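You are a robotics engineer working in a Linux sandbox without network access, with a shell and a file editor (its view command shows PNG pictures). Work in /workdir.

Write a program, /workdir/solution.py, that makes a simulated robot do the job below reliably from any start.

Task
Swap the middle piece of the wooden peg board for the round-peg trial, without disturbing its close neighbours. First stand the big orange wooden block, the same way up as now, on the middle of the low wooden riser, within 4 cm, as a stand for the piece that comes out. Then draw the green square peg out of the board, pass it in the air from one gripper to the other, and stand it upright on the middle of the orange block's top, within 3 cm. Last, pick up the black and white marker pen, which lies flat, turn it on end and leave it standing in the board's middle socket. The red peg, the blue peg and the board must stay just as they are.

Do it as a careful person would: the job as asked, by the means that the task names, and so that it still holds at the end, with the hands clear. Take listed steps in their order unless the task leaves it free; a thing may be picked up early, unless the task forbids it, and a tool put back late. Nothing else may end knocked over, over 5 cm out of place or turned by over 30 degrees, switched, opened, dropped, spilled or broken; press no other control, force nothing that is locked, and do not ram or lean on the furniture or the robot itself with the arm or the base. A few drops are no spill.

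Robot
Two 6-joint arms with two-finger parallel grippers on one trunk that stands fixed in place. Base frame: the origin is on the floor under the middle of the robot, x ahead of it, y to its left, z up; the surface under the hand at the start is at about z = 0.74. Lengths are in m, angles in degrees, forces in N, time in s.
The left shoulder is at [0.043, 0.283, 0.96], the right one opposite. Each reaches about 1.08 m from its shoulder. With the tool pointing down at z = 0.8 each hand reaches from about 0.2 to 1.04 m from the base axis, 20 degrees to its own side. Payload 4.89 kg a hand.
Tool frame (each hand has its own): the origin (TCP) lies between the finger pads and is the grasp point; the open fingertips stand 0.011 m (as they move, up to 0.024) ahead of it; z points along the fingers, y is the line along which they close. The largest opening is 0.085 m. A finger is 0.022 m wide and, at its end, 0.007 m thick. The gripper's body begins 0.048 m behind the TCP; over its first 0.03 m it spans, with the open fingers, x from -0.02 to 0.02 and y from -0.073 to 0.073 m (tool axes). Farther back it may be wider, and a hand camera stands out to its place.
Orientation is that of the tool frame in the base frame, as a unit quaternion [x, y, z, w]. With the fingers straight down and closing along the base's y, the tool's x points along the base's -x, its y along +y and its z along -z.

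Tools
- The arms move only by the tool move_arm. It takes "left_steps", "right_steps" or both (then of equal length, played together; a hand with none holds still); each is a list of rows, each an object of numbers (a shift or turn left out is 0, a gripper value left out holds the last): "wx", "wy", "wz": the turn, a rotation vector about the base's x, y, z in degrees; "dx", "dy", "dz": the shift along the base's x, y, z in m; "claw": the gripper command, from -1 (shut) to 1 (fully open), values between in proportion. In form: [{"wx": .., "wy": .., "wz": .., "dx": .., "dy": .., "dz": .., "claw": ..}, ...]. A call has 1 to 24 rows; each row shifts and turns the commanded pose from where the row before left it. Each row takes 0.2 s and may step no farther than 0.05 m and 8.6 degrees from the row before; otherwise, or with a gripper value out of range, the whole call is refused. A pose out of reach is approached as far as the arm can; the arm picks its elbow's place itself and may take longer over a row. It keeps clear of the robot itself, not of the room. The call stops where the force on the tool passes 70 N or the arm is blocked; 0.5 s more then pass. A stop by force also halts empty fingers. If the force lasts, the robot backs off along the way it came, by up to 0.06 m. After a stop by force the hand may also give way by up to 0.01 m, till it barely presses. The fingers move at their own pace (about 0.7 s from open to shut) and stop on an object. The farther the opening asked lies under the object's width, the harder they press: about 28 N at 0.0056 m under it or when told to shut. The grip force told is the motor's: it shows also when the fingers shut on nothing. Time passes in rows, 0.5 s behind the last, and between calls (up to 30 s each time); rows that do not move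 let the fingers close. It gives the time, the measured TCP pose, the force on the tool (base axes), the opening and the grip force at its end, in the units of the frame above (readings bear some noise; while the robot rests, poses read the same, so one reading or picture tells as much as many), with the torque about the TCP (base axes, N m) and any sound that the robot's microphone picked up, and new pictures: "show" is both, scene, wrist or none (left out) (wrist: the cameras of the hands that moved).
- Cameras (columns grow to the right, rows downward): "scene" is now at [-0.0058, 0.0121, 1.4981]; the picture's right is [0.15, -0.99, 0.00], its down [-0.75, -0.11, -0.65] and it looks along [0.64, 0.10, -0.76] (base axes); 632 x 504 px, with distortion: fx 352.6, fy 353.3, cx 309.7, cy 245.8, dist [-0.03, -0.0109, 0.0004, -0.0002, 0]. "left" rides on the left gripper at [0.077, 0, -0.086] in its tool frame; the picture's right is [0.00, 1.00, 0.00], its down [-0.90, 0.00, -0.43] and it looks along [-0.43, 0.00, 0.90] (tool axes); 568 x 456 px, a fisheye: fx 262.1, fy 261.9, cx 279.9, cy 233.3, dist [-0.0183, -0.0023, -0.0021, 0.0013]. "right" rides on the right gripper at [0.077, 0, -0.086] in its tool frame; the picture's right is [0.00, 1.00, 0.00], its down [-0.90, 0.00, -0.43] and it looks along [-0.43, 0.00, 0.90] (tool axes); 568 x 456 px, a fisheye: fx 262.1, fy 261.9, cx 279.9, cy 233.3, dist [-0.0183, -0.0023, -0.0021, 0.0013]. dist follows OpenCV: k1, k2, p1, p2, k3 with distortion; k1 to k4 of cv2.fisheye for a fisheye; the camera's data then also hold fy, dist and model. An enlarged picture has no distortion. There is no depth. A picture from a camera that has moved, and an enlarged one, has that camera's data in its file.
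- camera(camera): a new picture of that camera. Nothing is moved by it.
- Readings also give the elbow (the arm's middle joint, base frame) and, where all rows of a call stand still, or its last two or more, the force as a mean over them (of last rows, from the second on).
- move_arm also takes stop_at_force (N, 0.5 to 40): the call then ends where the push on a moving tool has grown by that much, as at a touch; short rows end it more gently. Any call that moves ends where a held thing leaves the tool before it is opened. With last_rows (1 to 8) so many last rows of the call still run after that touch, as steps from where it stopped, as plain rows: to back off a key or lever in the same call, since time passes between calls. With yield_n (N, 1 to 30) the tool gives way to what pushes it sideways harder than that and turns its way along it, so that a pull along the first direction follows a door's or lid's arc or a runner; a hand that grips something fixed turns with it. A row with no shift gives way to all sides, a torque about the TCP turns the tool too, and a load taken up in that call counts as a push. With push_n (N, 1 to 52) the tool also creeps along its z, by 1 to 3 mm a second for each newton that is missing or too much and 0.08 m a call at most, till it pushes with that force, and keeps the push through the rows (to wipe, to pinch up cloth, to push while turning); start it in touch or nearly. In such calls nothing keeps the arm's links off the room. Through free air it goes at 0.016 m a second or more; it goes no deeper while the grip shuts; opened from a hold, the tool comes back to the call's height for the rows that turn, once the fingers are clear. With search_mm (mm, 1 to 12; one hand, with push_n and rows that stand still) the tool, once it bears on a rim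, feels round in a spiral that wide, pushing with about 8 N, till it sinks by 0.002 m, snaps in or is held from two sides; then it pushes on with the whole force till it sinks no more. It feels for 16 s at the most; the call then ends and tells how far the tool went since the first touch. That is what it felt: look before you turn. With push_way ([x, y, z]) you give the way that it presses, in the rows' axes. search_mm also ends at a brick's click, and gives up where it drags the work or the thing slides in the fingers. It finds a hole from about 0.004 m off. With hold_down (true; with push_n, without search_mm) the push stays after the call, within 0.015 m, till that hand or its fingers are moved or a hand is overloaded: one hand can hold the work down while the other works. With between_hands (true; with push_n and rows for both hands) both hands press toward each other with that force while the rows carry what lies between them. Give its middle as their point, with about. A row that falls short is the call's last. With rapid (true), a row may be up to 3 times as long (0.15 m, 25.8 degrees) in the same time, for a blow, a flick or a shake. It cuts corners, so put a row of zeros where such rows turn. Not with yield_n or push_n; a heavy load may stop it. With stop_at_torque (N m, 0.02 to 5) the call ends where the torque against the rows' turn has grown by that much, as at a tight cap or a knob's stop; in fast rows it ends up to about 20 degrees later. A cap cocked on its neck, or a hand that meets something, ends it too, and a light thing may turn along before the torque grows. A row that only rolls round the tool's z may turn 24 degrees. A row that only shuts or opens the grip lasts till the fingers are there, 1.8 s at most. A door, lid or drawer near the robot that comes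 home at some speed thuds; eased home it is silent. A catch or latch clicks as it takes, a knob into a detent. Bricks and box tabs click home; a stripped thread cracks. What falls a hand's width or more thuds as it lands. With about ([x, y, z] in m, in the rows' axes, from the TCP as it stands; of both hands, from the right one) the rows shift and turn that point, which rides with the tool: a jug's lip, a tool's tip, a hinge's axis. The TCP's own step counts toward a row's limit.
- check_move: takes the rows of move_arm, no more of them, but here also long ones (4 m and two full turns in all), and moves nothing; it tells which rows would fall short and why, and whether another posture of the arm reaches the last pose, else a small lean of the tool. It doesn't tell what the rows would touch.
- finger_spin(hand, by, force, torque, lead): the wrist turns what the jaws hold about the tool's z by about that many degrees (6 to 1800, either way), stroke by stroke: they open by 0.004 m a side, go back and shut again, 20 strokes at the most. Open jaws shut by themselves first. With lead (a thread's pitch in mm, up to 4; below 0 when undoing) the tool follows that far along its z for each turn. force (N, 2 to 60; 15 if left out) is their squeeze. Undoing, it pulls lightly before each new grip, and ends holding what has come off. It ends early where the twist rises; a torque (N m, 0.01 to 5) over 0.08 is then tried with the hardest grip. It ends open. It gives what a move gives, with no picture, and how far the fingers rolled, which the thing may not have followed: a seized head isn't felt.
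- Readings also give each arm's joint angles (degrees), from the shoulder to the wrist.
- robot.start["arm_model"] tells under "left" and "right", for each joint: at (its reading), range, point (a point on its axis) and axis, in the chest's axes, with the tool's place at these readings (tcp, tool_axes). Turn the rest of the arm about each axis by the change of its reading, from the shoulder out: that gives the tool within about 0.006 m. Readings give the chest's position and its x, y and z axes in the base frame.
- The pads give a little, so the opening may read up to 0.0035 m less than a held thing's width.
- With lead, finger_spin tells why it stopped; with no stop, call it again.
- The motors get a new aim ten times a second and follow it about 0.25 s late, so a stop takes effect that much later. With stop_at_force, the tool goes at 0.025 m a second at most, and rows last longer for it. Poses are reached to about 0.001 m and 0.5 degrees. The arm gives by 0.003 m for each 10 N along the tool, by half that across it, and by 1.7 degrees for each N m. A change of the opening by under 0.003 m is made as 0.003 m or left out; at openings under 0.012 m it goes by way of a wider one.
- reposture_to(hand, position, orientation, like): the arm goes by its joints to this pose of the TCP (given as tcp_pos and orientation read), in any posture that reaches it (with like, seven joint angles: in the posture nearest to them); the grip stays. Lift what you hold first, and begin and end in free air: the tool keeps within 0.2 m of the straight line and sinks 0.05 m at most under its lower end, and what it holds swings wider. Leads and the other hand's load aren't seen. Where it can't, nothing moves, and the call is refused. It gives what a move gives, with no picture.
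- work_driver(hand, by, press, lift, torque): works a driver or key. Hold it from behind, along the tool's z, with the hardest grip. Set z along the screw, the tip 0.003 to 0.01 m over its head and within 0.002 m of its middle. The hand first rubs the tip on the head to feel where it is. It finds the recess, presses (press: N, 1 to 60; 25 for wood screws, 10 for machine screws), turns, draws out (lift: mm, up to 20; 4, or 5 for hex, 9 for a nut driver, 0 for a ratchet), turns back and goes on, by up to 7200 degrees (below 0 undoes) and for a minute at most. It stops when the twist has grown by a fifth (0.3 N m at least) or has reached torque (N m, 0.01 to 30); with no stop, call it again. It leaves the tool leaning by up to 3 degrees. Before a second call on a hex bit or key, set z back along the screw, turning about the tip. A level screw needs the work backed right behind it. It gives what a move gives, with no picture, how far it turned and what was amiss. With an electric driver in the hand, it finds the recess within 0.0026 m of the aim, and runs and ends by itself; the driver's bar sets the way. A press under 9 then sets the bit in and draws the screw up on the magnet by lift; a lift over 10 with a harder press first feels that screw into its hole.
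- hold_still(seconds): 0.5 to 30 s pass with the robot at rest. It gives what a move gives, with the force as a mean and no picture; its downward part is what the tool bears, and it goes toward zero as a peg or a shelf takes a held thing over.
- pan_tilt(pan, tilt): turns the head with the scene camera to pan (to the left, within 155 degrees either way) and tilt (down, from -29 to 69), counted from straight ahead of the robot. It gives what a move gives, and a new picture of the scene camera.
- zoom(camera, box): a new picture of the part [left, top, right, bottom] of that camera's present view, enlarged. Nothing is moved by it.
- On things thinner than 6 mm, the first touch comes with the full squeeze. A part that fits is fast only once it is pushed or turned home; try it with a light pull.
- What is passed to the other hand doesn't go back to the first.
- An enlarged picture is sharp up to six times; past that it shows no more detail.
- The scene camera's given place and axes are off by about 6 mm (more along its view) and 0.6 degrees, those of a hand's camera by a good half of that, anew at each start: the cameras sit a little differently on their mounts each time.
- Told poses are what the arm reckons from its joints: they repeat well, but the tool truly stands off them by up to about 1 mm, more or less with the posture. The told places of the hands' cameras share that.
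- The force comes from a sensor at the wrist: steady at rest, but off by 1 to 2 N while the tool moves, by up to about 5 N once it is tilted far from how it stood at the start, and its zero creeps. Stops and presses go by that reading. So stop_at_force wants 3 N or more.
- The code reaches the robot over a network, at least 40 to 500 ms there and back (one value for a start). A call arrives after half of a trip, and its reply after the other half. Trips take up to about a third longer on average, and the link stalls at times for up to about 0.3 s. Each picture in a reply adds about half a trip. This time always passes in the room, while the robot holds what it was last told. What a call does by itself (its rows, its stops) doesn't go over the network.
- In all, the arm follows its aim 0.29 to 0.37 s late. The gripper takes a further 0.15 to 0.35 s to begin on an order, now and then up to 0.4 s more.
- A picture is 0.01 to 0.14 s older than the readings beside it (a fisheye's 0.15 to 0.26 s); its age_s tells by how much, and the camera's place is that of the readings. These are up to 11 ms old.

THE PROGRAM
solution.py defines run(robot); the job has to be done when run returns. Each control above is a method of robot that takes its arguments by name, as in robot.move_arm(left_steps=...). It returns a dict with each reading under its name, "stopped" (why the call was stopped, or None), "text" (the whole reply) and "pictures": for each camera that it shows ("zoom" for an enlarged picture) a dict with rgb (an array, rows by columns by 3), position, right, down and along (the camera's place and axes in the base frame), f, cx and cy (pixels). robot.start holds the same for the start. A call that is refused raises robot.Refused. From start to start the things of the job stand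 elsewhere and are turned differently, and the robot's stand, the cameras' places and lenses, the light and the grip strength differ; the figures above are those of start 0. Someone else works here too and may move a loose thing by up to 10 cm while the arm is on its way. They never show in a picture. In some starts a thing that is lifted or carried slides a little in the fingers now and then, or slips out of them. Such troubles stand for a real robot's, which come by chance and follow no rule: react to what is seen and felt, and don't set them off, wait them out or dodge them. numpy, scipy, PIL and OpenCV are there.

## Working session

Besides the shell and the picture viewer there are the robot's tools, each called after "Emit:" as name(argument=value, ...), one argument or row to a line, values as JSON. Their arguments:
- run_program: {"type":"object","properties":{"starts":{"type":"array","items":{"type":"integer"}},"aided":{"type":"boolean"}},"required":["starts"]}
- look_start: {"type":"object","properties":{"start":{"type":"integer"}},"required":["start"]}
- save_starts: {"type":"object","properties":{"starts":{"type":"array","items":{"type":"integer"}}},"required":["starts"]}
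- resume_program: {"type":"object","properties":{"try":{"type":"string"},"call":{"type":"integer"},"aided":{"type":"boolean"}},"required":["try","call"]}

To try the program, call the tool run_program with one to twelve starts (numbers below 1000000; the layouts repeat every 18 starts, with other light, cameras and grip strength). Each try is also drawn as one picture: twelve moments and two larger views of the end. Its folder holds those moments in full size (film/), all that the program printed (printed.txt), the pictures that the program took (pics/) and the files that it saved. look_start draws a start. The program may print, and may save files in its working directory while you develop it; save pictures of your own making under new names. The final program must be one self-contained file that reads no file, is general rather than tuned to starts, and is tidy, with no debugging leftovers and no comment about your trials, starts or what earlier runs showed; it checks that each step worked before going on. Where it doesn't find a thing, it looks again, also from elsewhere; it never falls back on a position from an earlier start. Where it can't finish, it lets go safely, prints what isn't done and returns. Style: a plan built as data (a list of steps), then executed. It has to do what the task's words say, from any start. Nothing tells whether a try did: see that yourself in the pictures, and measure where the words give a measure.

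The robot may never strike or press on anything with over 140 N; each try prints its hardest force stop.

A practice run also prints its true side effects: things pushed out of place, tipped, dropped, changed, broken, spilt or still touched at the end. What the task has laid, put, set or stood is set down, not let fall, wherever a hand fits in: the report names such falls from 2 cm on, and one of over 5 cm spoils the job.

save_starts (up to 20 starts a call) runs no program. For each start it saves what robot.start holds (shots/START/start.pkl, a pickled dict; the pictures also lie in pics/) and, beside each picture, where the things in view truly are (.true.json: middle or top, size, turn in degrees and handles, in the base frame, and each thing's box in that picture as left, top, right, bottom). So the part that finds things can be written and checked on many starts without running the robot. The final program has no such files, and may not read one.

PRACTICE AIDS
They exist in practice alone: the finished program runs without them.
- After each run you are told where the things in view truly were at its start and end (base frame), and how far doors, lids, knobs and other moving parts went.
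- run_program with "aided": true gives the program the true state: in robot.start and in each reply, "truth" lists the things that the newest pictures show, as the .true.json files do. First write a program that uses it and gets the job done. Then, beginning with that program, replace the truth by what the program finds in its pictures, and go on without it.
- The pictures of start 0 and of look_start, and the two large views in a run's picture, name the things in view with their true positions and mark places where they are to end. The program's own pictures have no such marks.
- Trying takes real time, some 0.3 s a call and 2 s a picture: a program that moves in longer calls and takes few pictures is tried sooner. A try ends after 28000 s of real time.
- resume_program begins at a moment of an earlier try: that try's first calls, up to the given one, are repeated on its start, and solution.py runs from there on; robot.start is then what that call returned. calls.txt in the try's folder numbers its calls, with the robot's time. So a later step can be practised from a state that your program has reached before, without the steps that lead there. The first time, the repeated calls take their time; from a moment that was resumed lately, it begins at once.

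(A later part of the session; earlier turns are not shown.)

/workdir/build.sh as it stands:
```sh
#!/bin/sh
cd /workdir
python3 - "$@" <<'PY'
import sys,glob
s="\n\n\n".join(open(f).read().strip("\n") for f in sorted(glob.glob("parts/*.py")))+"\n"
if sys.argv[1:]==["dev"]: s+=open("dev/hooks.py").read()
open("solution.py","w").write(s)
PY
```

```bash
cd /workdir && cat parts/40_grasps.py && cat dev/mkresume2.py dev/hooks.py dev/ev.sh
```

```text
# ---------------------------------------------------------------- choosing grips and places

HOVER = 0.09            # height over a thing from which the hand looks at it
OPENING = {"block": WIDE, "peg": 0.062, "pen": 0.056}
SUPPORT = {"block": "riser", "peg": "block", "pen": "board"}
PAUSE_HEIGHT = {"block": 0.03, "peg": 0.035, "pen": SOCKET_DEPTH + 0.025}     # over its place
APPROACH = shift(z=-0.08)


def raised(pose, height):
    return shift(z=height) @ pose


def withdrawn(name, pose):
    """Where the open hand goes to leave a thing that it has let go."""
    return raised(pose, 0.08) if name == "block" else pose @ APPROACH


def ease(space, poses, margin=0.006):
    """A score for the joint slack and clearance at some tool poses; None if one of them is not free."""
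    poses = np.array(poses)
    slack = space.arm.slack(poses).min()
    clear = space.clearance(poses).min() if slack >= 0 else 0.0
    return min(slack, 25) + 0.02 * slack + 500 * min(clear, 0.02) if clear >= margin else None


def descent(pose, height):
    return [raised(pose, h) for h in np.linspace(0, height, 4)]


def block_grips(block):
    """(penalty, tool pose): across the block's width, as deep as the fingers' links allow."""
    for back, tilt in product((0, 180), (0, 18, 28, 36, 44, -18, -28, -36, -44)):
        depth = 0.03 * np.cos(np.radians(tilt)) - 0.0195 * abs(np.sin(np.radians(tilt))) - 0.004
        yield 0.3 * abs(tilt) + 8 * (tilt > 0), block @ tool_pose((0, 0, SIZE["block"][2] / 2 - depth), back, tilt)


def standing_grips(peg, row):
    """(penalty, tool pose): the peg's top, best with the fingers shutting across the row of pegs."""
    for toward, tilt in product(range(0, 360, 90), (-12, -22, -32, -48, 48)):
        steep = abs(tilt) < 40
        pose = peg @ tool_pose((0, 0, SIZE["peg"][2] / 2 - (0.004 if steep else 0.014)), toward, tilt)
        yield (0.1 if steep else 0.4) * abs(tilt) + 30 * abs(pose[:3, 1] @ row), pose


def slanted_grips(rod, width, offset, tilts):
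    """(tilt, tool pose) for a rod that lies or leans. The fingers touch it at the offset from its middle,
    and are tilted toward the end that will be down once it is turned on end."""
    along = shift(*rod[:3, 3]) @ turn("z", heading(rod[:3, 2])) @ turn("y", lean(rod) - 90)
    for roll, tilt in product(range(0, 360, 15), tilts):
        sin, cos = np.sin(np.radians(tilt)), np.cos(np.radians(tilt))
        ahead = offset + fingertip(width) * sin - 0.011 * cos
        above = 0.002 - width / 2 + fingertip(width) * cos + 0.011 * abs(sin)
        pose = along @ turn("x", roll) @ tool_pose((ahead, 0, above), 0, -tilt)
        if lean(rod) < 110 and abs(pose[2, 1]) < 0.15 and pose[2, 2] < -0.4:
            yield tilt, pose


def grips_of(name, pose, board):
    """The ways to take a thing. The pen may be turned either end down, but stands best on its butt."""
    if name == "block":
        return list(block_grips(pose))
    if name == "peg" and lean(pose) < 20:
        near_board = gap(pose, board)[0] < 0.08
        return list(standing_grips(pose, board[:3, 0] * near_board))
    ways = [(0, 0, 0.018)] if name == "peg" else [(0, 0, 0.003), (9, 0, 0.018), (8, 180, 0.003), (17, 180, 0.018)]
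    return [(penalty + 0.6 * (45 - tilt) + 30 * abs(grip[2, 1]), grip) for penalty, flip, offset in ways
            for tilt, grip in slanted_grips(pose @ turn("x", flip), size_of(name)[0], offset, (45, 35, 25))]


def makeshift_grips(name, pose):
    """The ways to take a lying thing that do only to shift it."""
    width, _, length = size_of(name)
    return [(40 * abs(share) + 0.1 * abs(tilt), grip)
            for flip, share in product((0, 180), (0.1, 0.25, 0.4, -0.1, -0.25))
            for tilt, grip in slanted_grips(pose @ turn("x", flip), width, share * length, range(-30, 51, 10))]


def dragging_grips(name, pose):
    """The ways to draw a thing along: the block by an upper corner, a lying rod under the shut fingertips."""
    if name == "block":
        corner = SIZE["block"] * [0.5, 0, 0.5] - [0.015, 0, 0.015]
        return [(0.1 * tilt, pose @ turn("z", back) @ tool_pose(corner, 0, -tilt))
                for back, tilt in product((0, 180), (30, 45, 55, 65, 75))]
    top = pose[:3, 3] + UP * size_of(name).min() / 2 / max(np.linalg.norm(pose[:2, 2]), 0.5)
    return [(0.3 * abs(tilt), tool_pose(top, toward, tilt) @ shift(-0.011 * np.sign(tilt), 0, -fingertip(0)))
            for toward, tilt in product(heading(pose[:3, 2]) + np.arange(0, 360, 30), (0, -20, 20, -40, 40))]


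def end_down(thing, tool):
    """The pose of a rod, turned if need be so that the end which the fingers point to is its lower one."""
    return thing @ turn("x", 180) if thing[:3, 2] @ tool[:3, 2] > 0 else thing


def taking_grip(peg, giver):
    """The second hand's pose on the peg's lower half, from the side away from the first hand."""
    peg = end_down(peg, giver)
    toward = heading(-(inverse(peg) @ giver)[:3, 2])
    aim = tool_pose((0, 0, -0.017), 90 * np.round(toward / 90), 65)
    return peg @ aim @ shift(z=0.012 - fingertip(SIZE["peg"][0]))


@dataclass
class Grip:
    hand: str
    pose: np.ndarray
    opening: float
    makeshift: bool = False     # it only does to put the thing somewhere else
    drag: np.ndarray = None     # if given, the thing is not lifted but drawn along by this shift


class Job(Observer):
    """The robot with its choices, and how far the job has come."""

    def __init__(self, robot):
        super().__init__(robot)
        self.placed = set()
        self.taker = None       # the hand that the peg has been passed to
        self.setbacks = 0       # with each one, the choices stray further from the usual ones
        self.random = np.random.default_rng(0)

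    def stray(self, count):
        return self.random.normal(size=count) * min(1.5 * self.setbacks, 6)

    def best(self, options, what):
        """The choice with the highest score from (score, choice) pairs."""
        if not options:
            raise Trouble(f"there is no way to {what}")
        return options[np.argmax(np.array([score for score, _ in options]) + self.stray(len(options)))][1]

    def place_of(self, name):
        support = self.at[SUPPORT[name]]
        return in_socket(support, name) if name == "pen" else on_top(support, SUPPORT[name], name)

    def places(self, hand, name, inside):
        """(score, tool pose) for the turns about the vertical in which a hand can set a thing down."""
        space = self.space(hand, OPENING[name], (name,), alone=True)
        inside = end_down(inside, np.eye(4))
        for yaw in range(0, 360, 10):
            pose = self.place_of(name) @ turn("z", yaw) @ inverse(inside)
            score = ease(space, [*descent(pose, 0.06), withdrawn(name, pose)])
            if score is None:
                continue
            if name == "block":     # it had best stay in reach if somebody moves it
                moved = np.array([shift(*way) @ pose for way in grid(0.04, (0, -0.08), (0.081, 0.081))])
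                score += 12 * (np.mean((space.arm.slack(moved) > 0) & (space.clearance(moved) > 0.006)) - 1)
            if name == "pen":
                eye, pen = self.overview.pose()[:3, 3], raised(self.place_of(name), PAUSE_HEIGHT[name])
                hidden = space.hides(raised(pose, PAUSE_HEIGHT[name]), eye, pen[:3, 3] - np.outer((0.02, 0.06), UP))
                score += -15 if hidden else 10 * (abs(pose[:3, 1] @ unit((pen[:3, 3] - eye) * [1, 1, 0])) - 1)
            yield score, pose

    def choose_place(self, name):
        """The tool pose that sets a held thing down at its place, with little rolling of the wrist."""
        hand = self.holder(name)

        def roll(pose):
            return self.arms[hand].solve(pose[None])[0][0, 5]

        return self.best([(score - 0.01 * abs(roll(pose) - roll(self.tcp(hand))), pose)
                          for score, pose in self.places(hand, name, self.held[hand][1])], f"set the {name} down")

    def free_grips(self, name, hand, grips, opening, margin):
        """(score, penalty, tool pose) for those of the grips that a hand can come down on and shut in."""
        wide, shut = (self.space(hand, width, (name,), alone=True) for width in (opening, size_of(name).min()))
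        for penalty, pose in grips:
            score = ease(wide, descent(pose, HOVER), margin)
            if score is not None and shut.clearance(pose[None])[0] > 0.003:
                yield score, penalty, pose

    def good_grips(self, name, thing):
        """(score, grip) for the grips on a thing with which it can be set down at its place later."""
        to_pass, grips = name == "peg" and not self.taker, grips_of(name, thing, self.at["board"])
        for hand in (self.taker,) if name == "peg" and self.taker else HANDS:
            for take, penalty, pose in self.free_grips(name, hand, grips, OPENING[name], 0.006):
                last_hand, last_grip = (OTHER[hand], taking_grip(thing, pose)) if to_pass else (hand, pose)
                puts = [score for score, _ in self.places(last_hand, name, inverse(last_grip) @ thing)]
                if puts:
                    reach = thing[:2, 3] - self.arms[hand].base[:2]
                    bonus = 5 * pose[:2, 2] @ unit(reach) if to_pass else -3 * np.linalg.norm(reach)
                    yield min(take, max(puts)) - penalty + bonus, Grip(hand, pose, OPENING[name])

    def poor_grips(self, name):
        """(score, grip) for the grips that only do to shift a thing, with the fingers barely open if need be."""
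        grips, least = makeshift_grips(name, self.at[name]), size_of(name).min() + 0.009
        for hand, opening in product(HANDS, np.linspace(least, OPENING[name], 3)):
            bonus = 60 * (name == "peg" and hand == self.taker) + 500 * opening
            for score, penalty, pose in self.free_grips(name, hand, grips, opening, 0.002):
                yield score - penalty + bonus, Grip(hand, pose, opening, makeshift=True)

    def ways_out(self, name):
        """(score, shift) for the straight ways along which a thing can be drawn nearer and into the open."""
        thing, size, on_riser = self.at[name], size_of(name), self.on_riser(name)
        others = [other for other in self.at if other != name and not (on_riser and other == "riser")]
        inner = SIZE["riser"] - size.max() * (1 - UP)
        for toward, length in product(range(0, 360, 15), (0.04, 0.08, 0.12, 0.16)):
            way = length * turn("z", toward)[:3, 0]
            sweep = placed(np.array([shift(*share * way) @ thing for share in np.linspace(0, 1, 9)]), box_balls(size))
            gaps = np.min([box_gap(sweep, self.at[other], size_of(other)) for other in others], 0)
            end = thing[None, :3, 3] + way
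            safe = beside(end, self.at["riser"], inner) < 1e-3 if on_riser else self.bareness(end)
            rolls_off = name == "pen" and abs(np.cross(way, thing[:3, 2])[2]) > 0.025
            if safe[0] > 0.4 and gaps.min() > min(gaps[0] - 0.001, 0.04) and not rolls_off:
                yield 500 * min(gaps[-1], 0.06) + 15 * safe[0] - 30 * length - 50 * way[0], way

    def drags(self, name):
        """(score, grip) for drawing a thing that no grip can lift to where one can."""
        ways = sorted(self.ways_out(name), key=lambda way: -way[0])[:8]
        opening = WIDE if name == "block" else 0.0
        for hand, (penalty, pose) in product(HANDS, dragging_grips(name, self.at[name])):
            space = self.space(hand, opening, (name,), alone=True)
            for worth, way in ways if ease(space, descent(pose, HOVER), 0.002) else ():
                stroke = straight(pose, shift(*way) @ pose)
                score = ease(space, [*stroke, raised(stroke[-1], HOVER)], 0.002)
                if score is not None:
                    yield worth + score - penalty, Grip(hand, pose, opening, drag=way)

    def choose_grip(self, name):
        options = list(self.good_grips(name, self.at[name]))
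        if not options and name != "block":
            options = list(self.poor_grips(name))
        return self.best(options or list(self.drags(name)), f"take the {name}")

    def choose_spot(self, hand):
        """The tool pose that sets a held thing on a near, bare part of the table where it can be taken again."""
        name, inside = self.held[hand]
        thing, size = levelled(self.where(name)), size_of(name)
        spots = np.vstack([thing[:3, 3] * [1, 1, 0], grid(0.05, (0.35, -0.4), (0.8, 0.6))])
        spots[:, 2] = TABLE_Z + half_height(thing, size)
        spots = spots[(self.room_around(spots) > size.max() / 2 + 0.05) & (self.bareness(spots) > 0.8)]
        spots = spots[np.argsort(np.linalg.norm(spots - thing[:3, 3], axis=1) - self.bareness(spots))]
        space = self.space(hand, OPENING[name], (name,), alone=True)
        for least, spot, yaw in product((30, 12), spots, (0, 45, -45, 90, -90, 135, -135, 180)):
            aside = shift(*spot) @ turn("z", yaw) @ make_pose(thing[:3, :3])
            pose = aside @ inverse(inside)
            if ((ease(space, [*descent(pose, HOVER), withdrawn(name, pose)]) or 0) > least
                    and any(score > least - 25 for score, _ in self.good_grips(name, aside))):
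                return pose
        raise Trouble(f"there is no room to put the {name} aside")

    def choose_meeting(self, giver):
        """The giving hand's pose for the hand-over: over a free part of the table, easy for both arms."""
        taker, giving = OTHER[giver], inverse(end_down(self.held[giver][1], np.eye(4)))
        taking = taking_grip(np.eye(4), giving)
        pegs = np.array([shift(*spot) @ shift(z=TABLE_Z + 0.115) @ turn("z", yaw)
                         for spot, yaw in product(grid(0.04, (0.36, -0.2), (0.66, 0.3)), range(0, 360, 10))])
        plans = ((giver, giving), (taker, taking), (taker, taking @ APPROACH))
        slack = np.min([self.arms[hand].slack(pegs @ pose) for hand, pose in plans], 0)
        score = np.minimum(slack, 30) + 0.1 * slack + self.stray(len(pegs))
        score += 200 * np.minimum(self.room_around(pegs[:, :3, 3]), 0.13) - 20 * np.abs(pegs[:, 1, 3])
        score += 10 * self.bareness(pegs[:, :3, 3])
        giver_space, taker_space = self.space(giver, alone=True), self.space(taker, OPENING["peg"], alone=True)
        for index in np.argsort(-np.where(slack > 0, score, -np.inf))[:600]:
            give, take = pegs[index] @ giving, pegs[index] @ taking
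            giving_arm = self.arm_balls(giver, give)
            taker_space.other_arm = giving_arm[:, np.linalg.norm(giving_arm[0, :, :3] - give[:3, 3], axis=1) > 0.06]
            if (taker_space.free(straight(take @ APPROACH, take), 0.015)
                    and giver_space.free(straight(give, give @ APPROACH), 0.02)):
                return give
        raise Trouble("there is no place for the hands to meet")

    def viewpoints(self, hand, target, count):
        """Free tool poses from which a hand's camera sees a point, turned as far apart as may be."""
        space = self.space(hand, alone=True)
        poses = [tool_pose(target, toward, tilt) @ shift(-0.02, 0, -0.13)
                 for tilt, toward in product((0, 20, -25, 40), range(0, 360, 30))]
        poses = [pose for pose in poses if space.free(pose[None], 0.035) and space.arm.slack(pose[None])[0] > 8]
        chosen = sorted(poses, key=lambda pose: gap(pose, self.tcp(hand))[1])[:1]
        while 0 < len(chosen) < count:
            chosen.append(max(poses, key=lambda pose: min(min(gap(pose, other)[1], 90) for other in chosen)))
        return chosen


# resume without a log: survey anew, then go on with the pen.  usage: start [extra]
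import pickle,sys,subprocess
st=pickle.load(open(f'/workdir/shots/{sys.argv[1]}/start.pkl','rb'))
subprocess.run(['/workdir/build.sh','dev'])
open('/workdir/solution.py','a').write(f'''
_init=Job.__init__
def init(self,robot):
    robot.start.update(arm_model={st["arm_model"]!r}); robot.start["chest position"]={list(st["chest position"])!r}
    _init(self,robot)
Job.__init__=init
def skip(job,_):
    job.at["peg"]=on_top(job.at["block"],"block","peg"); job.placed=set(("block","peg")); job.lost["pen"]=np.eye(4); job.at.pop("pen",None)
PLAN=PLAN[:2]+[Step("skip",skip)]+PLAN[2:]
_grasp=Body.grasp
def grasp(self,h,n):
    r=_grasp(self,h,n); self.view(h); self.close_up(self.at["board"],.1); t=self.true[n]; print("   at grasp",t["centre"],t["tilt"],t["yaw"],"F",self.reading[h+"_ft_force"],self.true["blue"]["centre"]); return r
Body.grasp=grasp
_err0=_err
def _err(self,n):
    if n!="pen" or n not in getattr(self,"true",dict()) or (n not in self.at and not self.holder(n)): return _err0(self,n)
    P=self.where(n); t=self.true[n]
    return f"err {{((P[:3,3]-t['centre'])*1000).round(1)}} lean {{lean(P):.0f}} hd {{heading(P[:3,2]):.0f}} true {{t['centre']}} yaw {{t['yaw']}} tilt {{t['tilt']}}"
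MOST_SETBACKS=6
''')


# ======== development hooks (not part of the final program)
import pickle, sys, traceback
np.set_printoptions(suppress=True,linewidth=200)
NAMES={"wooden block":"block","wooden riser":"riser","peg board":"board","red square peg":"red","green square peg":"peg","blue square peg":"blue","marker pen":"pen"}
LOG=[]; _call=Body.call; LAST={}
def _tag():
    names=[f.name for f in traceback.extract_stack() if f.name in ("survey","aim","pick","hand_over","put","carry","confirm","finish","check_grip","find","put_aside","set_down","back_off","still_there")]
    return "/".join(names)
import time; T0=time.time()
def call(self,control,**a):
    if time.time()-T0>1500: raise SystemError("development time limit")
    r=_call(self,control,**a); tag=_tag()
    if r.get("pictures"):
        LOG.append(dict(tag=tag,pictures={k:dict(p,rgb=cv2.imencode(".png",p["rgb"])[1]) for k,p in r["pictures"].items()},truth=r.get("truth"),reading={k:v for k,v in self.reading.items() if k.startswith(("left_","right_","clock"))},held=dict(self.held),at=dict(self.at),cams={n:(c.mount,c.wood) for n,c in self.cameras.items()}))
    if r.get("stopped"): print(f"{self.reading['clock']:6.1f}   stopped:",tag,r["stopped"][:90])
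    if control=="check_move" and "fall short" in r["text"]: print("   CHECK",tag,r["text"][-200:])
    for t in r.get("truth") or []:
        n=NAMES.get(t["name"])
        if n and "centre" in t:
            h=self.holder(n); c=np.array(t["centre"]); self.__dict__.setdefault("true",{})[n]=t
            if h:
                i=apply(inverse(self.tcp(h)),c[None])[0]
                if (n,h) in LAST and np.linalg.norm(i-LAST[n,h])>0.0035: print(f"{self.reading['clock']:6.1f}   TRUE SLIDE {n} in {h} {(LAST[n,h]*1000).round()} -> {(i*1000).round()} tilt {t['tilt']} z {c[2]} {tag}")
                if (n,h) not in LAST or np.linalg.norm(i-LAST[n,h])>0.0035: LAST[n,h]=i
                LAST.pop(n,None)
            else:
                for h in HANDS: LAST.pop((n,h),None)
                if n in LAST and np.linalg.norm(c-LAST[n])>0.003: print(f"{self.reading['clock']:6.1f}   TRUE MOVE {n} {LAST[n]} -> {c} tilt {t['tilt']} {tag}")
                if n not in LAST or np.linalg.norm(c-LAST[n])>0.003: LAST[n]=c
    return r
Body.call=call
def _err(self,n):
    t=getattr(self,"true",{}).get(n)
    return "" if t is None or (n not in self.at and not self.holder(n)) else f"err {((self.where(n)[:3,3]-t['centre'])*1000).round(1)} true tilt {t['tilt']}"
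def _wrap(cls,name,show):
    f=getattr(cls,name)
    def g(self,*a,**k):
        r=f(self,*a,**k); print(f"{self.reading['clock']:6.1f} {name}",show(self,r,*a)); return r
    setattr(cls,name,g)
FITS=[]; _best=best_fit
def best_fit(*a,**k):
    f=_best(*a,**k); FITS.append(f); return f
def _m():
    s=" m "+"/".join(f"{f.match:.2f}" for f in FITS[-3:]); FITS.clear(); return s
_wrap(Observer,"spot",lambda s,r,n,*a:f"{n} {r} {_err(s,n)}"+_m())
_wrap(Observer,"still_there",lambda s,r,n,*a:f"{n} {r}"+_m())
_wrap(Observer,"check_grip",lambda s,r,h,*a:f"{h} {s.held[h][0]} slid {r*1000:.1f} lean {lean(s.where(s.held[h][0])):.1f} {_err(s,s.held[h][0])}"+_m())
_wrap(Observer,"block_below",lambda s,r,*a:f"{r} {_err(s,'block')}"+_m())
_wrap(Body,"grasp",lambda s,r,h,n:f"{h} {n} {r} {s.opening(h)}")
_wrap(Job,"choose_grip",lambda s,r,n:f"{n} {r.hand} {tool_coords(r.pose).round(3)} {r.makeshift} {r.drag} | lean {lean(s.at[n]):.0f} hd {heading(s.at[n][:3,2]):.0f}")
_wrap(Job,"choose_place",lambda s,r,n:f"{n} {tool_coords(r).round(3)}")
_wrap(Job,"choose_meeting",lambda s,r,n:f"{n} {tool_coords(r).round(3)}")
_wrap(Observer,"fence_off",lambda s,r:f"edge {s.walls[-1][0][1,3]+.56:.2f}")
_wrap(Job,"choose_spot",lambda s,r,n:f"{n} {tool_coords(r).round(3)}")
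_sock=fit_in_socket
def fit_in_socket(*a):
    f=_sock(*a); (f.match>.4) and print("       in socket",f.pose[:3,3].round(4),f"lean {lean(f.pose):.1f} match {f.match:.2f}"); FITS[-2:]=[f]; return f
_run=run
def run(robot):
    try: _run(robot)
    except Exception: traceback.print_exc(file=sys.stdout)
    pickle.dump(LOG,open("log.pkl","wb"))
    print("."*10+"\n"*3000)
#!/bin/sh
# events only
for d in "$@"; do echo "=== $d"; grep -v '^\s*$' runs/$d/printed.txt | grep -E 'TRUE|^[a-zA-Z]|False m|left the tool|CHECK|Trace|Error' | grep -v 'left the tool' | cut -c1-150; done
```

```bash
cd /workdir && sed -n 335,400p runs/025_start1007/calls.txt | cut -c1-150; grep -v '^\s*$' runs/027*/printed.txt | cut -c1-220 | tail -40
```

```text
335 717.1 s move_arm
336 718.5 s hold_still
337 718.9 s camera
338 722.7 s move_arm
339 724.1 s hold_still
340 724.6 s camera
341 727.6 s move_arm
342 729.6 s move_arm
343 731.1 s hold_still
344 733.5 s move_arm
345 734.9 s hold_still
346 735.4 s camera
347 736.1 s zoom
348 738.2 s check_move
349 743.1 s move_arm
350 748.0 s move_arm
351 749.4 s hold_still
352 749.9 s camera
353 750.5 s zoom
354 753.2 s move_arm
355 754.7 s hold_still
356 757.3 s move_arm
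357 757.7 s check_move
358 762.4 s move_arm
359 763.8 s hold_still
360 764.2 s zoom
361 766.5 s pan_tilt
362 775.3 s zoom
363 780.4 s move_arm
364 780.8 s check_move
365 785.1 s move_arm
366 786.6 s hold_still
367 787.0 s camera
368 791.8 s move_arm
369 792.3 s check_move
370 794.5 s move_arm
371 796.0 s hold_still
372 796.4 s camera
373 799.6 s move_arm
374 800.0 s check_move
375 802.1 s move_arm
376 803.6 s hold_still
377 804.0 s camera
378 808.7 s move_arm
379 810.2 s hold_still
380 810.6 s camera
381 813.8 s move_arm
382 816.2 s move_arm
383 817.6 s hold_still
384 819.7 s move_arm
385 822.7 s move_arm
386 825.4 s move_arm
387 825.9 s check_move
388 830.1 s move_arm
389 831.5 s hold_still
390 832.0 s zoom
391 834.1 s pan_tilt
392 839.5 s zoom
393 845.8 s pan_tilt
394 850.1 s zoom
395 853.5 s move_arm
396 854.1 s check_move
397 858.3 s move_arm
398 859.8 s hold_still
399 860.3 s camera
400 866.5 s move_arm
 772.3 fence_off edge -0.30
 774.5 spot board True  m 1.00/1.00
 783.6 spot riser True  m 0.61/0.85/0.88
 786.7 spot block True err [11.9 -2.8  3.5] true tilt 0 m 0.87/0.30/0.92
 870.9 spot riser True err [ 1.  -0.8  0.8] true tilt 0 m 0.62/0.61/0.88
 874.0 spot pen True err [ 13.6   8.8 -21. ] lean 90 hd -21 true [0.685, 0.175, 0.812] yaw -79.0 tilt 56 m 0.43/0.57/0.23
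 874.0 spot board True err [ 0.6  1.5 -0.1] true tilt 0 m 1.00
       in socket [0.6882 0.1758 0.8138] lean 34.3 match 0.91
       in socket [0.6817 0.176  0.814 ] lean 38.7 match 0.97
 883.5 spot pen True err [-3.3  1.   2. ] lean 39 hd -67 true [0.685, 0.175, 0.812] yaw -79.0 tilt 56 m 0.60/0.24/0.97
 883.5 choose_grip pen left [  0.679   0.182   0.834 -66.997   0.      6.301] False None | lean 39 hd -67
       in socket [0.6854 0.1749 0.8163] lean 25.9 match 0.94
 901.7 spot pen True err [ 0.4 -0.1  4.3] lean 26 hd -84 true [0.685, 0.175, 0.812] yaw -79.0 tilt 56 m 0.21/0.45/0.94
 901.7 choose_grip pen left [  0.684   0.185   0.835 -83.696   0.     19.126] False None | lean 26 hd -84
       in socket [0.6856 0.1778 0.8194] lean 22.1 match 0.92
 911.0 spot pen True err [0.6 2.8 7.4] lean 22 hd -81 true [0.685, 0.175, 0.812] yaw -79.0 tilt 56 m 0.22/0.47/0.92
       in socket [0.6858 0.1759 0.8153] lean 25.2 match 0.93
 918.2 spot pen True err [0.8 0.9 3.3] lean 25 hd -80 true [0.685, 0.175, 0.812] yaw -79.0 tilt 56 m 0.20/0.47/0.93
       in socket [0.6859 0.1758 0.8155] lean 24.7 match 0.96
 925.2 spot pen True err [0.9 0.8 3.5] lean 25 hd -80 true [0.685, 0.175, 0.812] yaw -79.0 tilt 56 m 0.17/0.45/0.96
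 932.1 still_there pen True m 0.55
 939.0 grasp left pen True 0.0168
   at grasp [0.684, 0.175, 0.812] 56 -80.0 F [0.0, 0.3, 0.7] [0.68, 0.132, 0.794]
 944.9 check_grip left pen slid 3.5 lean 34.2 err [ 0.8  0.9 -0.2] lean 34 hd -80 true [0.684, 0.175, 0.867] yaw -80.0 tilt 56 m 0.72
 944.9 choose_place pen [  0.682   0.224   0.831 -94.929   0.824  54.478]
 953.0 check_grip left pen slid 0.7 lean 1.1 err [2.1 0.2 0.1] lean 1 hd 34 true [0.679, 0.202, 0.876] yaw 16.0 tilt 90 m 0.59
 963.2   stopped: put stopped in row 11 (left hand): the force on the tool changed by as much as was asked; the 
       in socket [0.6815 0.2029 0.8198] lean 0.1 match 0.77
 980.7 spot block True err [ 2.8 -0.8  0.1] true tilt 0 m 0.77/0.92/0.92
       in socket [0.6798 0.2024 0.8189] lean 6.4 match 1.00
The job is done.
..........
```

```bash
cd /workdir && cat parts/30_motion.py && sed -n 1,249p parts/20_vision.py
```

```text
# ---------------------------------------------------------------- moving the arms

WIDE = 0.085
CLEARANCE = 0.03        # how high a hand and its load pass over what is below them
PACE = {"block": 0.005, "peg": 0.02, "pen": 0.02, None: 0.04}      # the length of a row, by what is carried
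HAZARDS = {"red": 0.2, "blue": 0.2, "riser": 0.04}     # what a load is kept away from, and how much so
REST = {"left": tool_pose((0.45, 0.58, 1.10)), "right": tool_pose((0.39, -0.50, 1.10))}


def calls_along(path, pace, gentle=True):
    """Split a path into move_arm calls: lists of poses one row apart, each call eased in and out."""
    moves = np.linalg.norm(np.diff(path[:, :3, 3], axis=0), axis=1)
    turns = Rotation.from_matrix(path[1:, :3, :3] @ np.swapaxes(path[:-1, :3, :3], 1, 2)).as_rotvec()
    effort = np.r_[0, np.cumsum(np.maximum(moves / pace, np.linalg.norm(turns, axis=1) / min(0.12, 4 * pace)) + 1e-9)]
    calls = int(np.ceil(effort[-1] / 20))
    count = int(np.ceil(effort[-1] / calls))
    speeds = np.r_[0.3, 0.7, np.ones(count - 1), 0.7, 0.3] if gentle and count > 1 else np.ones(count)
    for call in range(calls):
        marks = (call + np.cumsum(speeds) / speeds.sum()) * effort[-1] / calls
        index = np.clip(np.searchsorted(effort, marks) - 1, 0, len(moves) - 1)
        share = ((marks - effort[index]) / (effort[index + 1] - effort[index]))[:, None]
        poses = path[index].copy()
        poses[:, :3, 3] += share * (path[index + 1, :3, 3] - path[index, :3, 3])
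        poses[:, :3, :3] = Rotation.from_rotvec(share * turns[index]).as_matrix() @ poses[:, :3, :3]
        yield poses


def rows_through(start, poses):
    rows = []
    for last, pose in zip([start, *poses], poses):
        spin = Rotation.from_matrix(pose[:3, :3] @ last[:3, :3].T).as_rotvec(degrees=True)
        rows.append(dict(zip(("dx", "dy", "dz", "wx", "wy", "wz"), map(float, np.r_[pose[:3, 3] - last[:3, 3], spin]))))
    return rows


class Body:
    """The robot, with what is known of the things around it and in its hands."""

    def __init__(self, robot):
        self.robot = robot
        self.reading = dict(robot.start)
        self.arms = {hand: Arm(hand, robot.start) for hand in HANDS}
        self.at = {}        # name -> pose of a thing that stands or lies somewhere
        self.held = {}      # hand -> (name, pose of the thing in the tool frame)
        self.lost = {}      # name -> pose in which a thing slipped out of the fingers
        self.walls = []     # (pose, size) of the rooms that the arms keep out of
        self.moved = False  # whether an arm may still be settling

    def call(self, control, **arguments):
        try:
            reply = getattr(self.robot, control)(**arguments)
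        except self.robot.Refused as refusal:
            raise Trouble(f"{control} was refused: {refusal}") from None
        self.reading.update(reply)
        return reply

    def tcp(self, hand):
        rotation = Rotation.from_quat(self.reading[hand + "_orientation"]).as_matrix()
        return make_pose(rotation, self.reading[hand + "_tcp_pos"])

    def opening(self, hand):
        return self.reading[hand + "_gripper_width"]

    def holder(self, name):
        return next((hand for hand, (held, _) in self.held.items() if held == name), None)

    def where(self, name):
        hand = self.holder(name)
        return self.tcp(hand) @ self.held[hand][1] if hand else self.at[name]

    def room_around(self, points):
        """How far points are from the nearest thing, seen from above."""
        return np.min([beside(points, pose, size_of(name)) for name, pose in self.at.items()], 0)

    def load(self, hand):
        """Balls over what a hand holds, in its tool frame."""
        name, inside = self.held[hand]
        return placed(inside[None], box_balls(size_of(name)))[0]

    def arm_balls(self, hand, tcp):
        """Balls over a whole arm with its gripper, at the given tool pose."""
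        gripper = placed(tcp[None], hand_balls(self.opening(hand)))
        return np.concatenate([*self.arms[hand].link_balls(tcp[None]), gripper], 1)

    def space(self, hand, opening=None, touching=(), alone=False):
        """The room of one arm. The things in touching are no obstacles; if alone, the other arm will have made way."""
        other = OTHER[hand]
        boxes = [(pose, size_of(name)) for name, pose in self.at.items() if name not in touching]
        other_arm = self.arm_balls(other, REST[other] if alone else self.tcp(other))
        if other in self.held and not alone:
            other_arm = np.hstack([other_arm, placed(self.tcp(other)[None], self.load(other))])
        space = Space(self.arms[hand], self.opening(hand) if opening is None else opening, boxes, self.walls, other_arm)
        if hand in self.held and self.held[hand][0] not in touching:
            space.load = self.load(hand)
            space.hazards = [(weight, self.at[name], size_of(name)) for name, weight in HAZARDS.items()]
        return space

    def settle(self):
        if self.moved:
            self.moved = False
            self.call("hold_still", seconds=0.5)
            self.check_hold()

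    def check_hold(self, earlier=()):
        """Notice a lost load; earlier tells where a moving hand was a moment ago."""
        for hand, (name, inside) in list(self.held.items()):
            if self.opening(hand) < size_of(name).min() * 0.6:
                del self.held[hand]
                self.lost[name] = dict(earlier).get(hand, self.tcp(hand)) @ inside
                raise Trouble(f"the {name} slipped out of the {hand} hand")

    def move(self, hand, rows, **options):
        self.moved = True
        return self.call("move_arm", **{hand + "_steps": rows}, **options)["stopped"]

    def follow(self, hand, path, pace, guard=None):
        """Play a path; returns True if a block, or a touch harder than the guard (N), ended it."""
        options = {"stop_at_force": guard} if guard else {}
        for poses in calls_along(path, pace, gentle=not guard):
            stopped = self.move(hand, rows_through(self.tcp(hand), poses), **options)
            earlier = poses[max(self.progress(hand, poses) - 4, 0)]
            if stopped or gap(self.tcp(hand), poses[-1])[0] > 0.004:
                self.call("hold_still", seconds=0.5)
            self.check_hold({hand: earlier})
            if stopped:
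                return True
            distance, angle = gap(self.tcp(hand), poses[-1])
            if distance > 0.005 or angle > 2.5:
                raise Trouble(f"the {hand} arm fell short of its path")
        return False

    def progress(self, hand, poses):
        """The index of the pose that the tool is nearest to."""
        return int(np.argmin(np.linalg.norm((poses - self.tcp(hand))[:, :3] * [0.1, 0.1, 0.1, 1], axis=(1, 2))))

    def slide(self, hand, goal, pace=0.015, guard=None):
        """Move the tool straight to a pose; returns True if it felt the touch that it was guarded for."""
        stopped = self.follow(hand, straight(self.tcp(hand), goal), pace, guard)
        if stopped and not guard:
            raise Trouble(f"the {hand} arm was stopped")
        return stopped

    def travel(self, hand, path, pace=None):
        """Follow a route. If something unseen is in the way, back off and keep clear of that spot from then on."""
        if self.follow(hand, path, pace or PACE[self.held[hand][0] if hand in self.held else None]):
            self.walls.append((shift(*self.tcp(hand)[:3, 3]), np.array([0.02, 0.02, 0.2])))
            back = path[:self.progress(hand, path) + 1][:-14:-1]
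            self.follow(hand, np.array([self.tcp(hand), *back]), 0.015)
            raise Trouble(f"the {hand} arm met something in its way")

    def in_reach(self, hand, path):
        samples = path[np.linspace(0, len(path) - 1, min(len(path), 25)).astype(int)[1:]]
        rows = rows_through(self.tcp(hand), samples)
        return "would fall short" not in self.call("check_move", **{hand + "_steps": rows})["text"]

    def route(self, hand, goal):
        """A free path for the tool to a pose; the other arm makes way if it has to."""
        for path in islice(self.space(hand).routes(self.tcp(hand), goal, CLEARANCE), 12):
            if self.in_reach(hand, path):
                return path
        other = OTHER[hand]
        if goal is REST[hand] or other in self.held or gap(self.tcp(other), REST[other])[0] < 0.02:
            raise Trouble(f"the {hand} arm has no free route")
        self.go(other, REST[other])
        return self.route(hand, goal)

    def go(self, hand, goal):
        distance, angle = gap(self.tcp(hand), goal)
        if distance > 0.003 or angle > 1:
            self.travel(hand, self.route(hand, goal))

    def rest(self, hands=HANDS):
        """Take the empty hands out of the way and out of the scene camera's view."""
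        for hand in sorted(hands, key=lambda hand: -self.tcp(hand)[2, 3]):
            if hand not in self.held:
                self.go(hand, REST[hand])

    def set_fingers(self, hand, opening):
        self.move(hand, [{"claw": float(np.clip(2 * opening / WIDE - 1, -1, 1))}])

    def grasp(self, hand, name):
        """Shut the fingers on a thing; True if they stop at its width."""
        self.set_fingers(hand, 0)
        self.settle()
        if abs(self.opening(hand) - size_of(name).min() + 0.001) > 0.0045:
            return False
        inside = inverse(self.tcp(hand)) @ self.where(name)
        inside[1, 3] = 0.0
        self.held[hand] = (name, inside)
        self.at.pop(name, None)
        return True

    def release(self, hand, opening):
        name, inside = self.held.pop(hand)
        if not self.holder(name):
            self.at[name] = self.tcp(hand) @ inside
        self.set_fingers(hand, opening)


# ---------------------------------------------------------------- pictures

# How much a pixel looks like a colour, from log(red / green), log(green / blue) and log brightness,
# each taken relative to the wood of the table.
COLOURS = {
    "red": lambda a, b, v: ramp(a - b, 0.45, 0.8) * ramp(a, 0.1, 0.35),
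    "green": lambda a, b, v: ramp(-a, 0.32, 0.55) * ramp(b - a, 0.0, 0.3),
    "blue": lambda a, b, v: ramp(-b, 0.58, 0.8) * ramp(-a, 0.2, 0.35),
    "orange": lambda a, b, v: ramp(a, -0.01, 0.12) * ramp(b - a, -0.45, -0.2),
    "pale": lambda a, b, v: ramp(-a - b, 0.15, 0.35) * ramp(a + b, -0.68, -0.55) * ramp(v, -0.3, 0.0),
    "white": lambda a, b, v: ramp(-a - b, 0.1, 0.5) * ramp(v, -0.55, -0.1) * ramp(-np.abs(a + 0.2), -0.35, -0.2),
    "wood": lambda a, b, v: ramp(-np.abs(a), -0.2, -0.12) * ramp(-np.abs(b), -0.25, -0.15) * ramp(v, -0.9, -0.6),
    "black": lambda a, b, v: ramp(-v, 0.25, 0.7) * ramp(-a - b, -0.1, 0.25) * ramp(-np.abs(a + 0.15), -0.45, -0.3),
}
PALM_EDGE = np.array([0.017, 0.0, -0.048, 1.0])     # in the tool frame; a hand's camera sees nothing below it


@dataclass
class Camera:
    """What has been learnt about one camera: how it sits on its mount, and the table's tone in it."""
    name: str
    mount: np.ndarray = field(default_factory=lambda: np.eye(4))
    wood: np.ndarray = None

    def doubt(self):
        """The likely error of the told place (m) and axes (rad)."""
        return np.repeat([0.006, 0.011] if self.name == "scene" else [0.0035, 0.006], 3)


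class View:
    """One picture, with the geometry of its camera."""

    def __init__(self, picture, camera, tool=None):
        self.camera, self.lens, self.tool = camera, picture, tool
        self.told = make_pose(np.c_[picture["right"], picture["down"], picture["along"]], picture["position"])
        self.rgb = cv2.GaussianBlur(picture["rgb"].astype(np.float32), (0, 0), 0.7)
        logs = np.log(self.rgb + 8)
        tones = np.dstack([logs[..., 0] - logs[..., 1], logs[..., 1] - logs[..., 2], logs.mean(2)])
        woody = (np.abs(tones[..., 0] - 0.3) < 0.2) & (np.abs(tones[..., 1] - 0.55) < 0.25) & (tones[..., 2] > 3.8)
        wood = np.median(tones[woody], 0) if woody.any() else np.array([0.27, 0.5, 4.8])
        if camera.wood is None:
            camera.wood = wood
        self.tones = tones - np.r_[camera.wood[:2], wood[2]].astype(np.float32)
        self.maps = {}

    def pose(self):
        return self.told @ self.camera.mount

    def pixels(self, points):
        """Pixels of points given in the camera's frame, and whether they fall inside the picture."""
        lens = self.lens
        radius = np.maximum(np.hypot(points[..., 0], points[..., 1]), 1e-9)
        if lens.get("model") == "fisheye":
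            angle = np.arctan2(radius, points[..., 2])
            spread = angle * np.polyval([*lens["dist"][::-1], 1], angle * angle)
            palm = inverse(self.pose()) @ self.tool @ PALM_EDGE
            seen = (angle < 1.05) & (points[..., 1] < palm[1] / palm[2] * points[..., 2])
        else:
            slope = radius / np.maximum(points[..., 2], 1e-6)
            seen = slope < 1.4
            slope = np.minimum(slope, 1.4)
            spread = slope * np.polyval([*lens.get("dist", (0, 0))[1::-1], 1], slope * slope)
        pixels = points[..., :2] * (spread / radius)[..., None] * [lens["f"], lens.get("fy", lens["f"])]
        pixels += [lens["cx"], lens["cy"]]
        height, width = self.rgb.shape[:2]
        return pixels, seen & (pixels > 1).all(-1) & (pixels < [width - 2, height - 2]).all(-1)

    def likeness(self, colour):
        if colour not in self.maps:
            self.maps[colour] = COLOURS[colour](*np.moveaxis(self.tones, 2, 0)).astype(np.float32)
        return self.maps[colour]

    def colour_at(self, colour, points):
        """Likeness to a colour at points of the camera's frame, and whether they are in the picture."""
        pixels, seen = self.pixels(points)
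        index = np.where(seen[..., None], np.rint(pixels), 0).astype(int)
        return self.likeness(colour)[index[..., 1], index[..., 0]] * seen, seen


def sample(image, pixels):
    """Interpolated image values at an array of pixels."""
    flat = pixels.reshape(len(pixels), -1, 2).astype(np.float32)
    values = cv2.remap(image, flat, None, cv2.INTER_LINEAR, borderMode=cv2.BORDER_REPLICATE)
    return values.reshape(*pixels.shape[:-1], *image.shape[2:])


# ---------------------------------------------------------------- how the things look

class BoxShape:
    """A box with rounded edges; the faces named by their normals have its colour.

    A face that is seen flatter than the gloss mirrors its surroundings instead."""

    def __init__(self, colour, size, centre=(0, 0, 0), rounding=0.0, faces="x+ x- y+ y- z+ z-", footless=False,
                 gloss=0.25):
        self.colour, self.rounding, self.gloss = colour, rounding, gloss
        half, rows = np.asarray(size) / 2 - rounding, []
        for (first, second, along), one, two in product(((0, 1, 2), (0, 2, 1), (1, 2, 0)), (-1, 1), (-1, 1)):
            painted = ["xyz"[axis] + "-+"[sign > 0] in faces for axis, sign in ((first, one), (second, two))]
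            if not any(painted) or (footless and second == 2 and two < 0):
                continue
            count = int(np.clip(half[along] / half.max() * 12, 4, 12))
            for share in np.linspace(-1, 1, 2 * count + 1)[1::2] * 0.92:
                tangent, normal1, normal2 = np.eye(3)[[along, first, second]] * [[1], [one], [two]]
                rows.append((centre + half * (normal1 + normal2 + share * tangent), tangent, normal1, normal2, painted))
        self.points, self.tangents, self.normals1, self.normals2, self.painted = map(np.array, zip(*rows))

    def outline(self, eyes):
        """Points on the edges, their outward directions, and which of them bound the colour, for each eye."""
        rays = unit(self.points - eyes[:, None])
        facing = -np.stack([(rays * self.normals1).sum(2), (rays * self.normals2).sum(2)], 2)
        shows = (facing > 0) & self.painted
        mirrors = (shows & (facing < self.gloss)).any(2)
        outward = unit(np.cross(self.tangents, rays))
        outward *= np.sign((outward * np.where(shows[..., :1], self.normals2, self.normals1)).sum(2))[..., None]
        return self.points + self.rounding * outward, outward, (shows[..., 0] ^ shows[..., 1]) & ~mirrors


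class RodShape:
    """A stretch of a round rod along z; an end is 'free', a 'ring' where the colour changes, or None if hidden."""

    def __init__(self, colour, radius, low, high, ends):
        self.colour, self.radius = colour, radius
        self.ends = [end for end in zip((low, high), (-1, 1), ends) if end[2]]
        count = max(2, round((high - low) / 0.007))
        self.heights = np.linspace(low, high, 2 * count + 1)[1::2]

    def outline(self, eyes):
        near = unit(eyes * [1, 1, 0])[:, None]
        side = np.cross(UP, near)
        bulge = np.minimum(self.radius / np.linalg.norm(eyes[:, :2], axis=1), 0.9)[:, None, None]
        points, outward, bounds = [], [], [np.ones((len(eyes), 2 * len(self.heights)), bool)]
        for sign in (-1, 1):
            radial = sign * np.sqrt(1 - bulge ** 2) * side + bulge * near
            points.append(self.radius * radial + self.heights[:, None] * UP)
            outward.append(np.broadcast_to(radial, points[-1].shape))
        angles = np.radians([-40, -14, 14, 40])[:, None]
        radial = np.cos(angles) * near + np.sin(angles) * side
        for height, sign, kind in self.ends:
            points.append((self.radius - 0.001 * (kind == "free")) * radial + height * UP)
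            rays = unit(points[-1] - eyes[:, None])
            across = unit(np.cross(np.cross(UP, radial), rays))
            outward.append(across * np.sign(sign * across[..., 2:]))
            bounds.append((kind == "ring") | (sign * rays[..., 2] > -0.1))
        return np.concatenate(points, 1), np.concatenate(outward, 1), np.concatenate(bounds, 1)


def seated_peg(colour, x, top):
    """The part of a peg that shows above the board."""
    height = SIZE["peg"][2] - SOCKET_DEPTH
    return BoxShape(colour, (*SIZE["peg"][:2], height), (x, 0, top - height / 2), 0.0015, footless=True)


@dataclass
class Look:
    """The coloured shapes of a thing, points in and beside it with their colours, and how to search for it."""
    shapes: list
    probes: list
    step: float
    length: float
    symmetry: int       # degrees of turn about z after which it looks the same

    def yaw_step(self):
        return 2.4 * self.step / self.length


PEG_TOP = SIZE["board"][2] / 2 + SIZE["peg"][2] - SOCKET_DEPTH
BUTT = RodShape("black", 0.0085, -0.0675, -0.059, ("free", "ring"))
BARREL = RodShape("white", 0.0085, -0.059, 0.0185, ("ring", "ring"))
CAP = RodShape("black", 0.009, 0.0185, 0.0675, ("ring", "free"))
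LOOKS = {
    "block": Look([BoxShape("orange", SIZE["block"], rounding=0.001, faces="y+ y- z+ z-", gloss=0)],
                  [("orange", (0, 0, 0.03))]
                  + [("orange", (x, y, 0.04)) for x, y in product((-0.045, 0.045), (-0.018, 0.018))],
                  0.007, 0.135, 180),
    "riser": Look([BoxShape("pale", SIZE["riser"], faces="z+")],
                  [("pale", (x, y, SIZE["riser"][2] / 2)) for x, y in product((0, -0.22, 0.22), (0, -0.1, 0.1))],
                  0.014, 0.487, 180),
    "board": Look([seated_peg("red", -PEG_PITCH, PEG_TOP), seated_peg("blue", PEG_PITCH, PEG_TOP)],
                  [("red", (-PEG_PITCH, 0, PEG_TOP - 0.015)), ("blue", (PEG_PITCH, 0, PEG_TOP - 0.015))],
                  0.006, 0.17, 360),
    "peg": Look([BoxShape("green", SIZE["peg"], rounding=0.0015)],
                [("green", (0, 0, z)) for z in (0.0, 0.03, -0.03)], 0.005, 0.085, 90),
    "seated peg": Look([seated_peg("green", 0, SIZE["peg"][2] / 2)],
                       [("green", (0, 0, z)) for z in (0.02, 0.038, 0.0)], 0.005, 0.085, 90),
    "pen": Look([BUTT, BARREL, CAP],
                [("white", (0, 0, 0)), ("white", (0, 0, -0.045)), ("black", (0, 0, 0.032)), ("black", (0, 0, 0.056))]
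                + [("wood", (0, y, z)) for y, z in product((-0.02, 0.02), (-0.03, 0.04))],
                0.004, 0.135, 360),
    "pen on its butt": Look([RodShape("white", 0.0085, -0.04, 0.0185, (None, "ring")), CAP], [], 0.004, 0.135, 360),
    "pen on its cap": Look([BUTT, BARREL, RodShape("black", 0.009, 0.0185, 0.04, ("ring", None))],
                           [], 0.004, 0.135, 360),
}


# ---------------------------------------------------------------- fitting a thing to pictures

def outline_score(look, poses, view, reach):
    """For each pose: how well the colours end at the outline, probed this far (m) to both sides of it."""
    to_camera = inverse(view.pose()) @ poses
    eyes = inverse(to_camera)[:, :3, 3]
    reach = np.maximum(reach, 1.3 * np.linalg.norm(eyes, axis=1) / view.lens["f"])[:, None, None]
    total, count = 0, 0
    for shape in look.shapes:
        points, outward, bounds = shape.outline(eyes)
        inside, _ = view.colour_at(shape.colour, apply(to_camera, points - reach * outward))
        outside, seen = view.colour_at(shape.colour, apply(to_camera, points + reach * outward))
        total = total + (inside * (1 - outside) * seen * bounds).sum(1)
        count = count + bounds.sum(1)
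    return total / np.maximum(count, 1)


def probe_score(probes, poses, view):
    to_camera = inverse(view.pose()) @ poses
    likeness = [view.colour_at(colour, to_camera[:, :3] @ [*point, 1])[0] for colour, point in probes]
    return np.mean(ramp(np.array(likeness), 0, 0.6), 0)


def nudged(pose, axes, changes):
    """Poses that differ from one by rows of three shifts and a rotation vector, along the given axes."""
    changes = np.atleast_2d(changes)
    poses = np.tile(pose, (len(changes), 1, 1))
    poses[:, :3, 3] += changes[:, :3] @ axes.T
    poses[:, :3, :3] = Rotation.from_rotvec(changes[:, 3:] @ axes.T).as_matrix() @ pose[:3, :3]
    return poses


def climb(look, pose, views, axes, spread, doubt):
    """Random search round a pose, closing in, for the best outline."""
    random = np.random.default_rng(0)
    for scale in (1.0, 0.6, 0.35, 0.2):
        poses = nudged(pose, axes, np.vstack([np.zeros(6), random.normal(size=(220, 6)) * spread * scale]))
        scores = np.mean([outline_score(look, poses, view, look.step * max(scale, 0.4)) for view in views], 0)
        pose = poses[np.argmax(scores - doubt(poses))]
    return pose


@dataclass
class Edges:
    """Outline points of a thing, and the edges in one picture that they belong to."""
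    view: View
    points: np.ndarray
    pixels: np.ndarray
    normals: np.ndarray
    weights: np.ndarray
    whole: int          # how many outline points were looked for, in the picture or out of it

    def misses(self, pose, mount=None):
        """Signed distances in pixels from the outline at a pose to the edges."""
```

```bash
cd /workdir && python3 dev/mkresume2.py 1007 && python3 -c "import ast;ast.parse(open('solution.py').read())"
```

```text
(no output)
```

Emit:
resume_program(
  try="025_start1007",
  call=389,
  aided=true,
)

```text
start 1007: the program ran to its end; ended at 2164 s after 342 calls; force stops 0; side effects: none; picture: runs/028_start1007/film.png
truly, at the start (base frame, m): wooden block middle [0.439, 0.254, 0.786], turned 13.0 degrees; wooden riser top [0.996, 0.062, 0.813], turned -90.0 degrees; green square peg middle [0.68, 0.201, 0.794], turned -90.0 degrees; marker pen middle [0.534, 0.413, 0.749], turned -111.0 degrees; middle peg socket top [0.68, 0.201, 0.752], turned -90.0 degrees; red square peg middle [0.68, 0.271, 0.794], turned -90.0 degrees; blue square peg middle [0.68, 0.131, 0.794], turned -90.0 degrees; thin hex key middle [0.575, 0.74, 0.741], turned 97.0 degrees
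truly, at the end (base frame, m): wooden block middle [0.997, 0.062, 0.859], turned -50.0 degrees; wooden riser top [0.996, 0.062, 0.813], turned -90.0 degrees; marker pen middle [0.5, 0.302, 0.807], turned -154.0 degrees; middle peg socket top [0.68, 0.199, 0.752], turned -90.0 degrees; red square peg middle [0.68, 0.269, 0.794], turned -90.0 degrees; blue square peg middle [0.68, 0.13, 0.794], turned -91.0 degrees; thin hex key middle [0.575, 0.74, 0.741], turned 97.0 degrees
```

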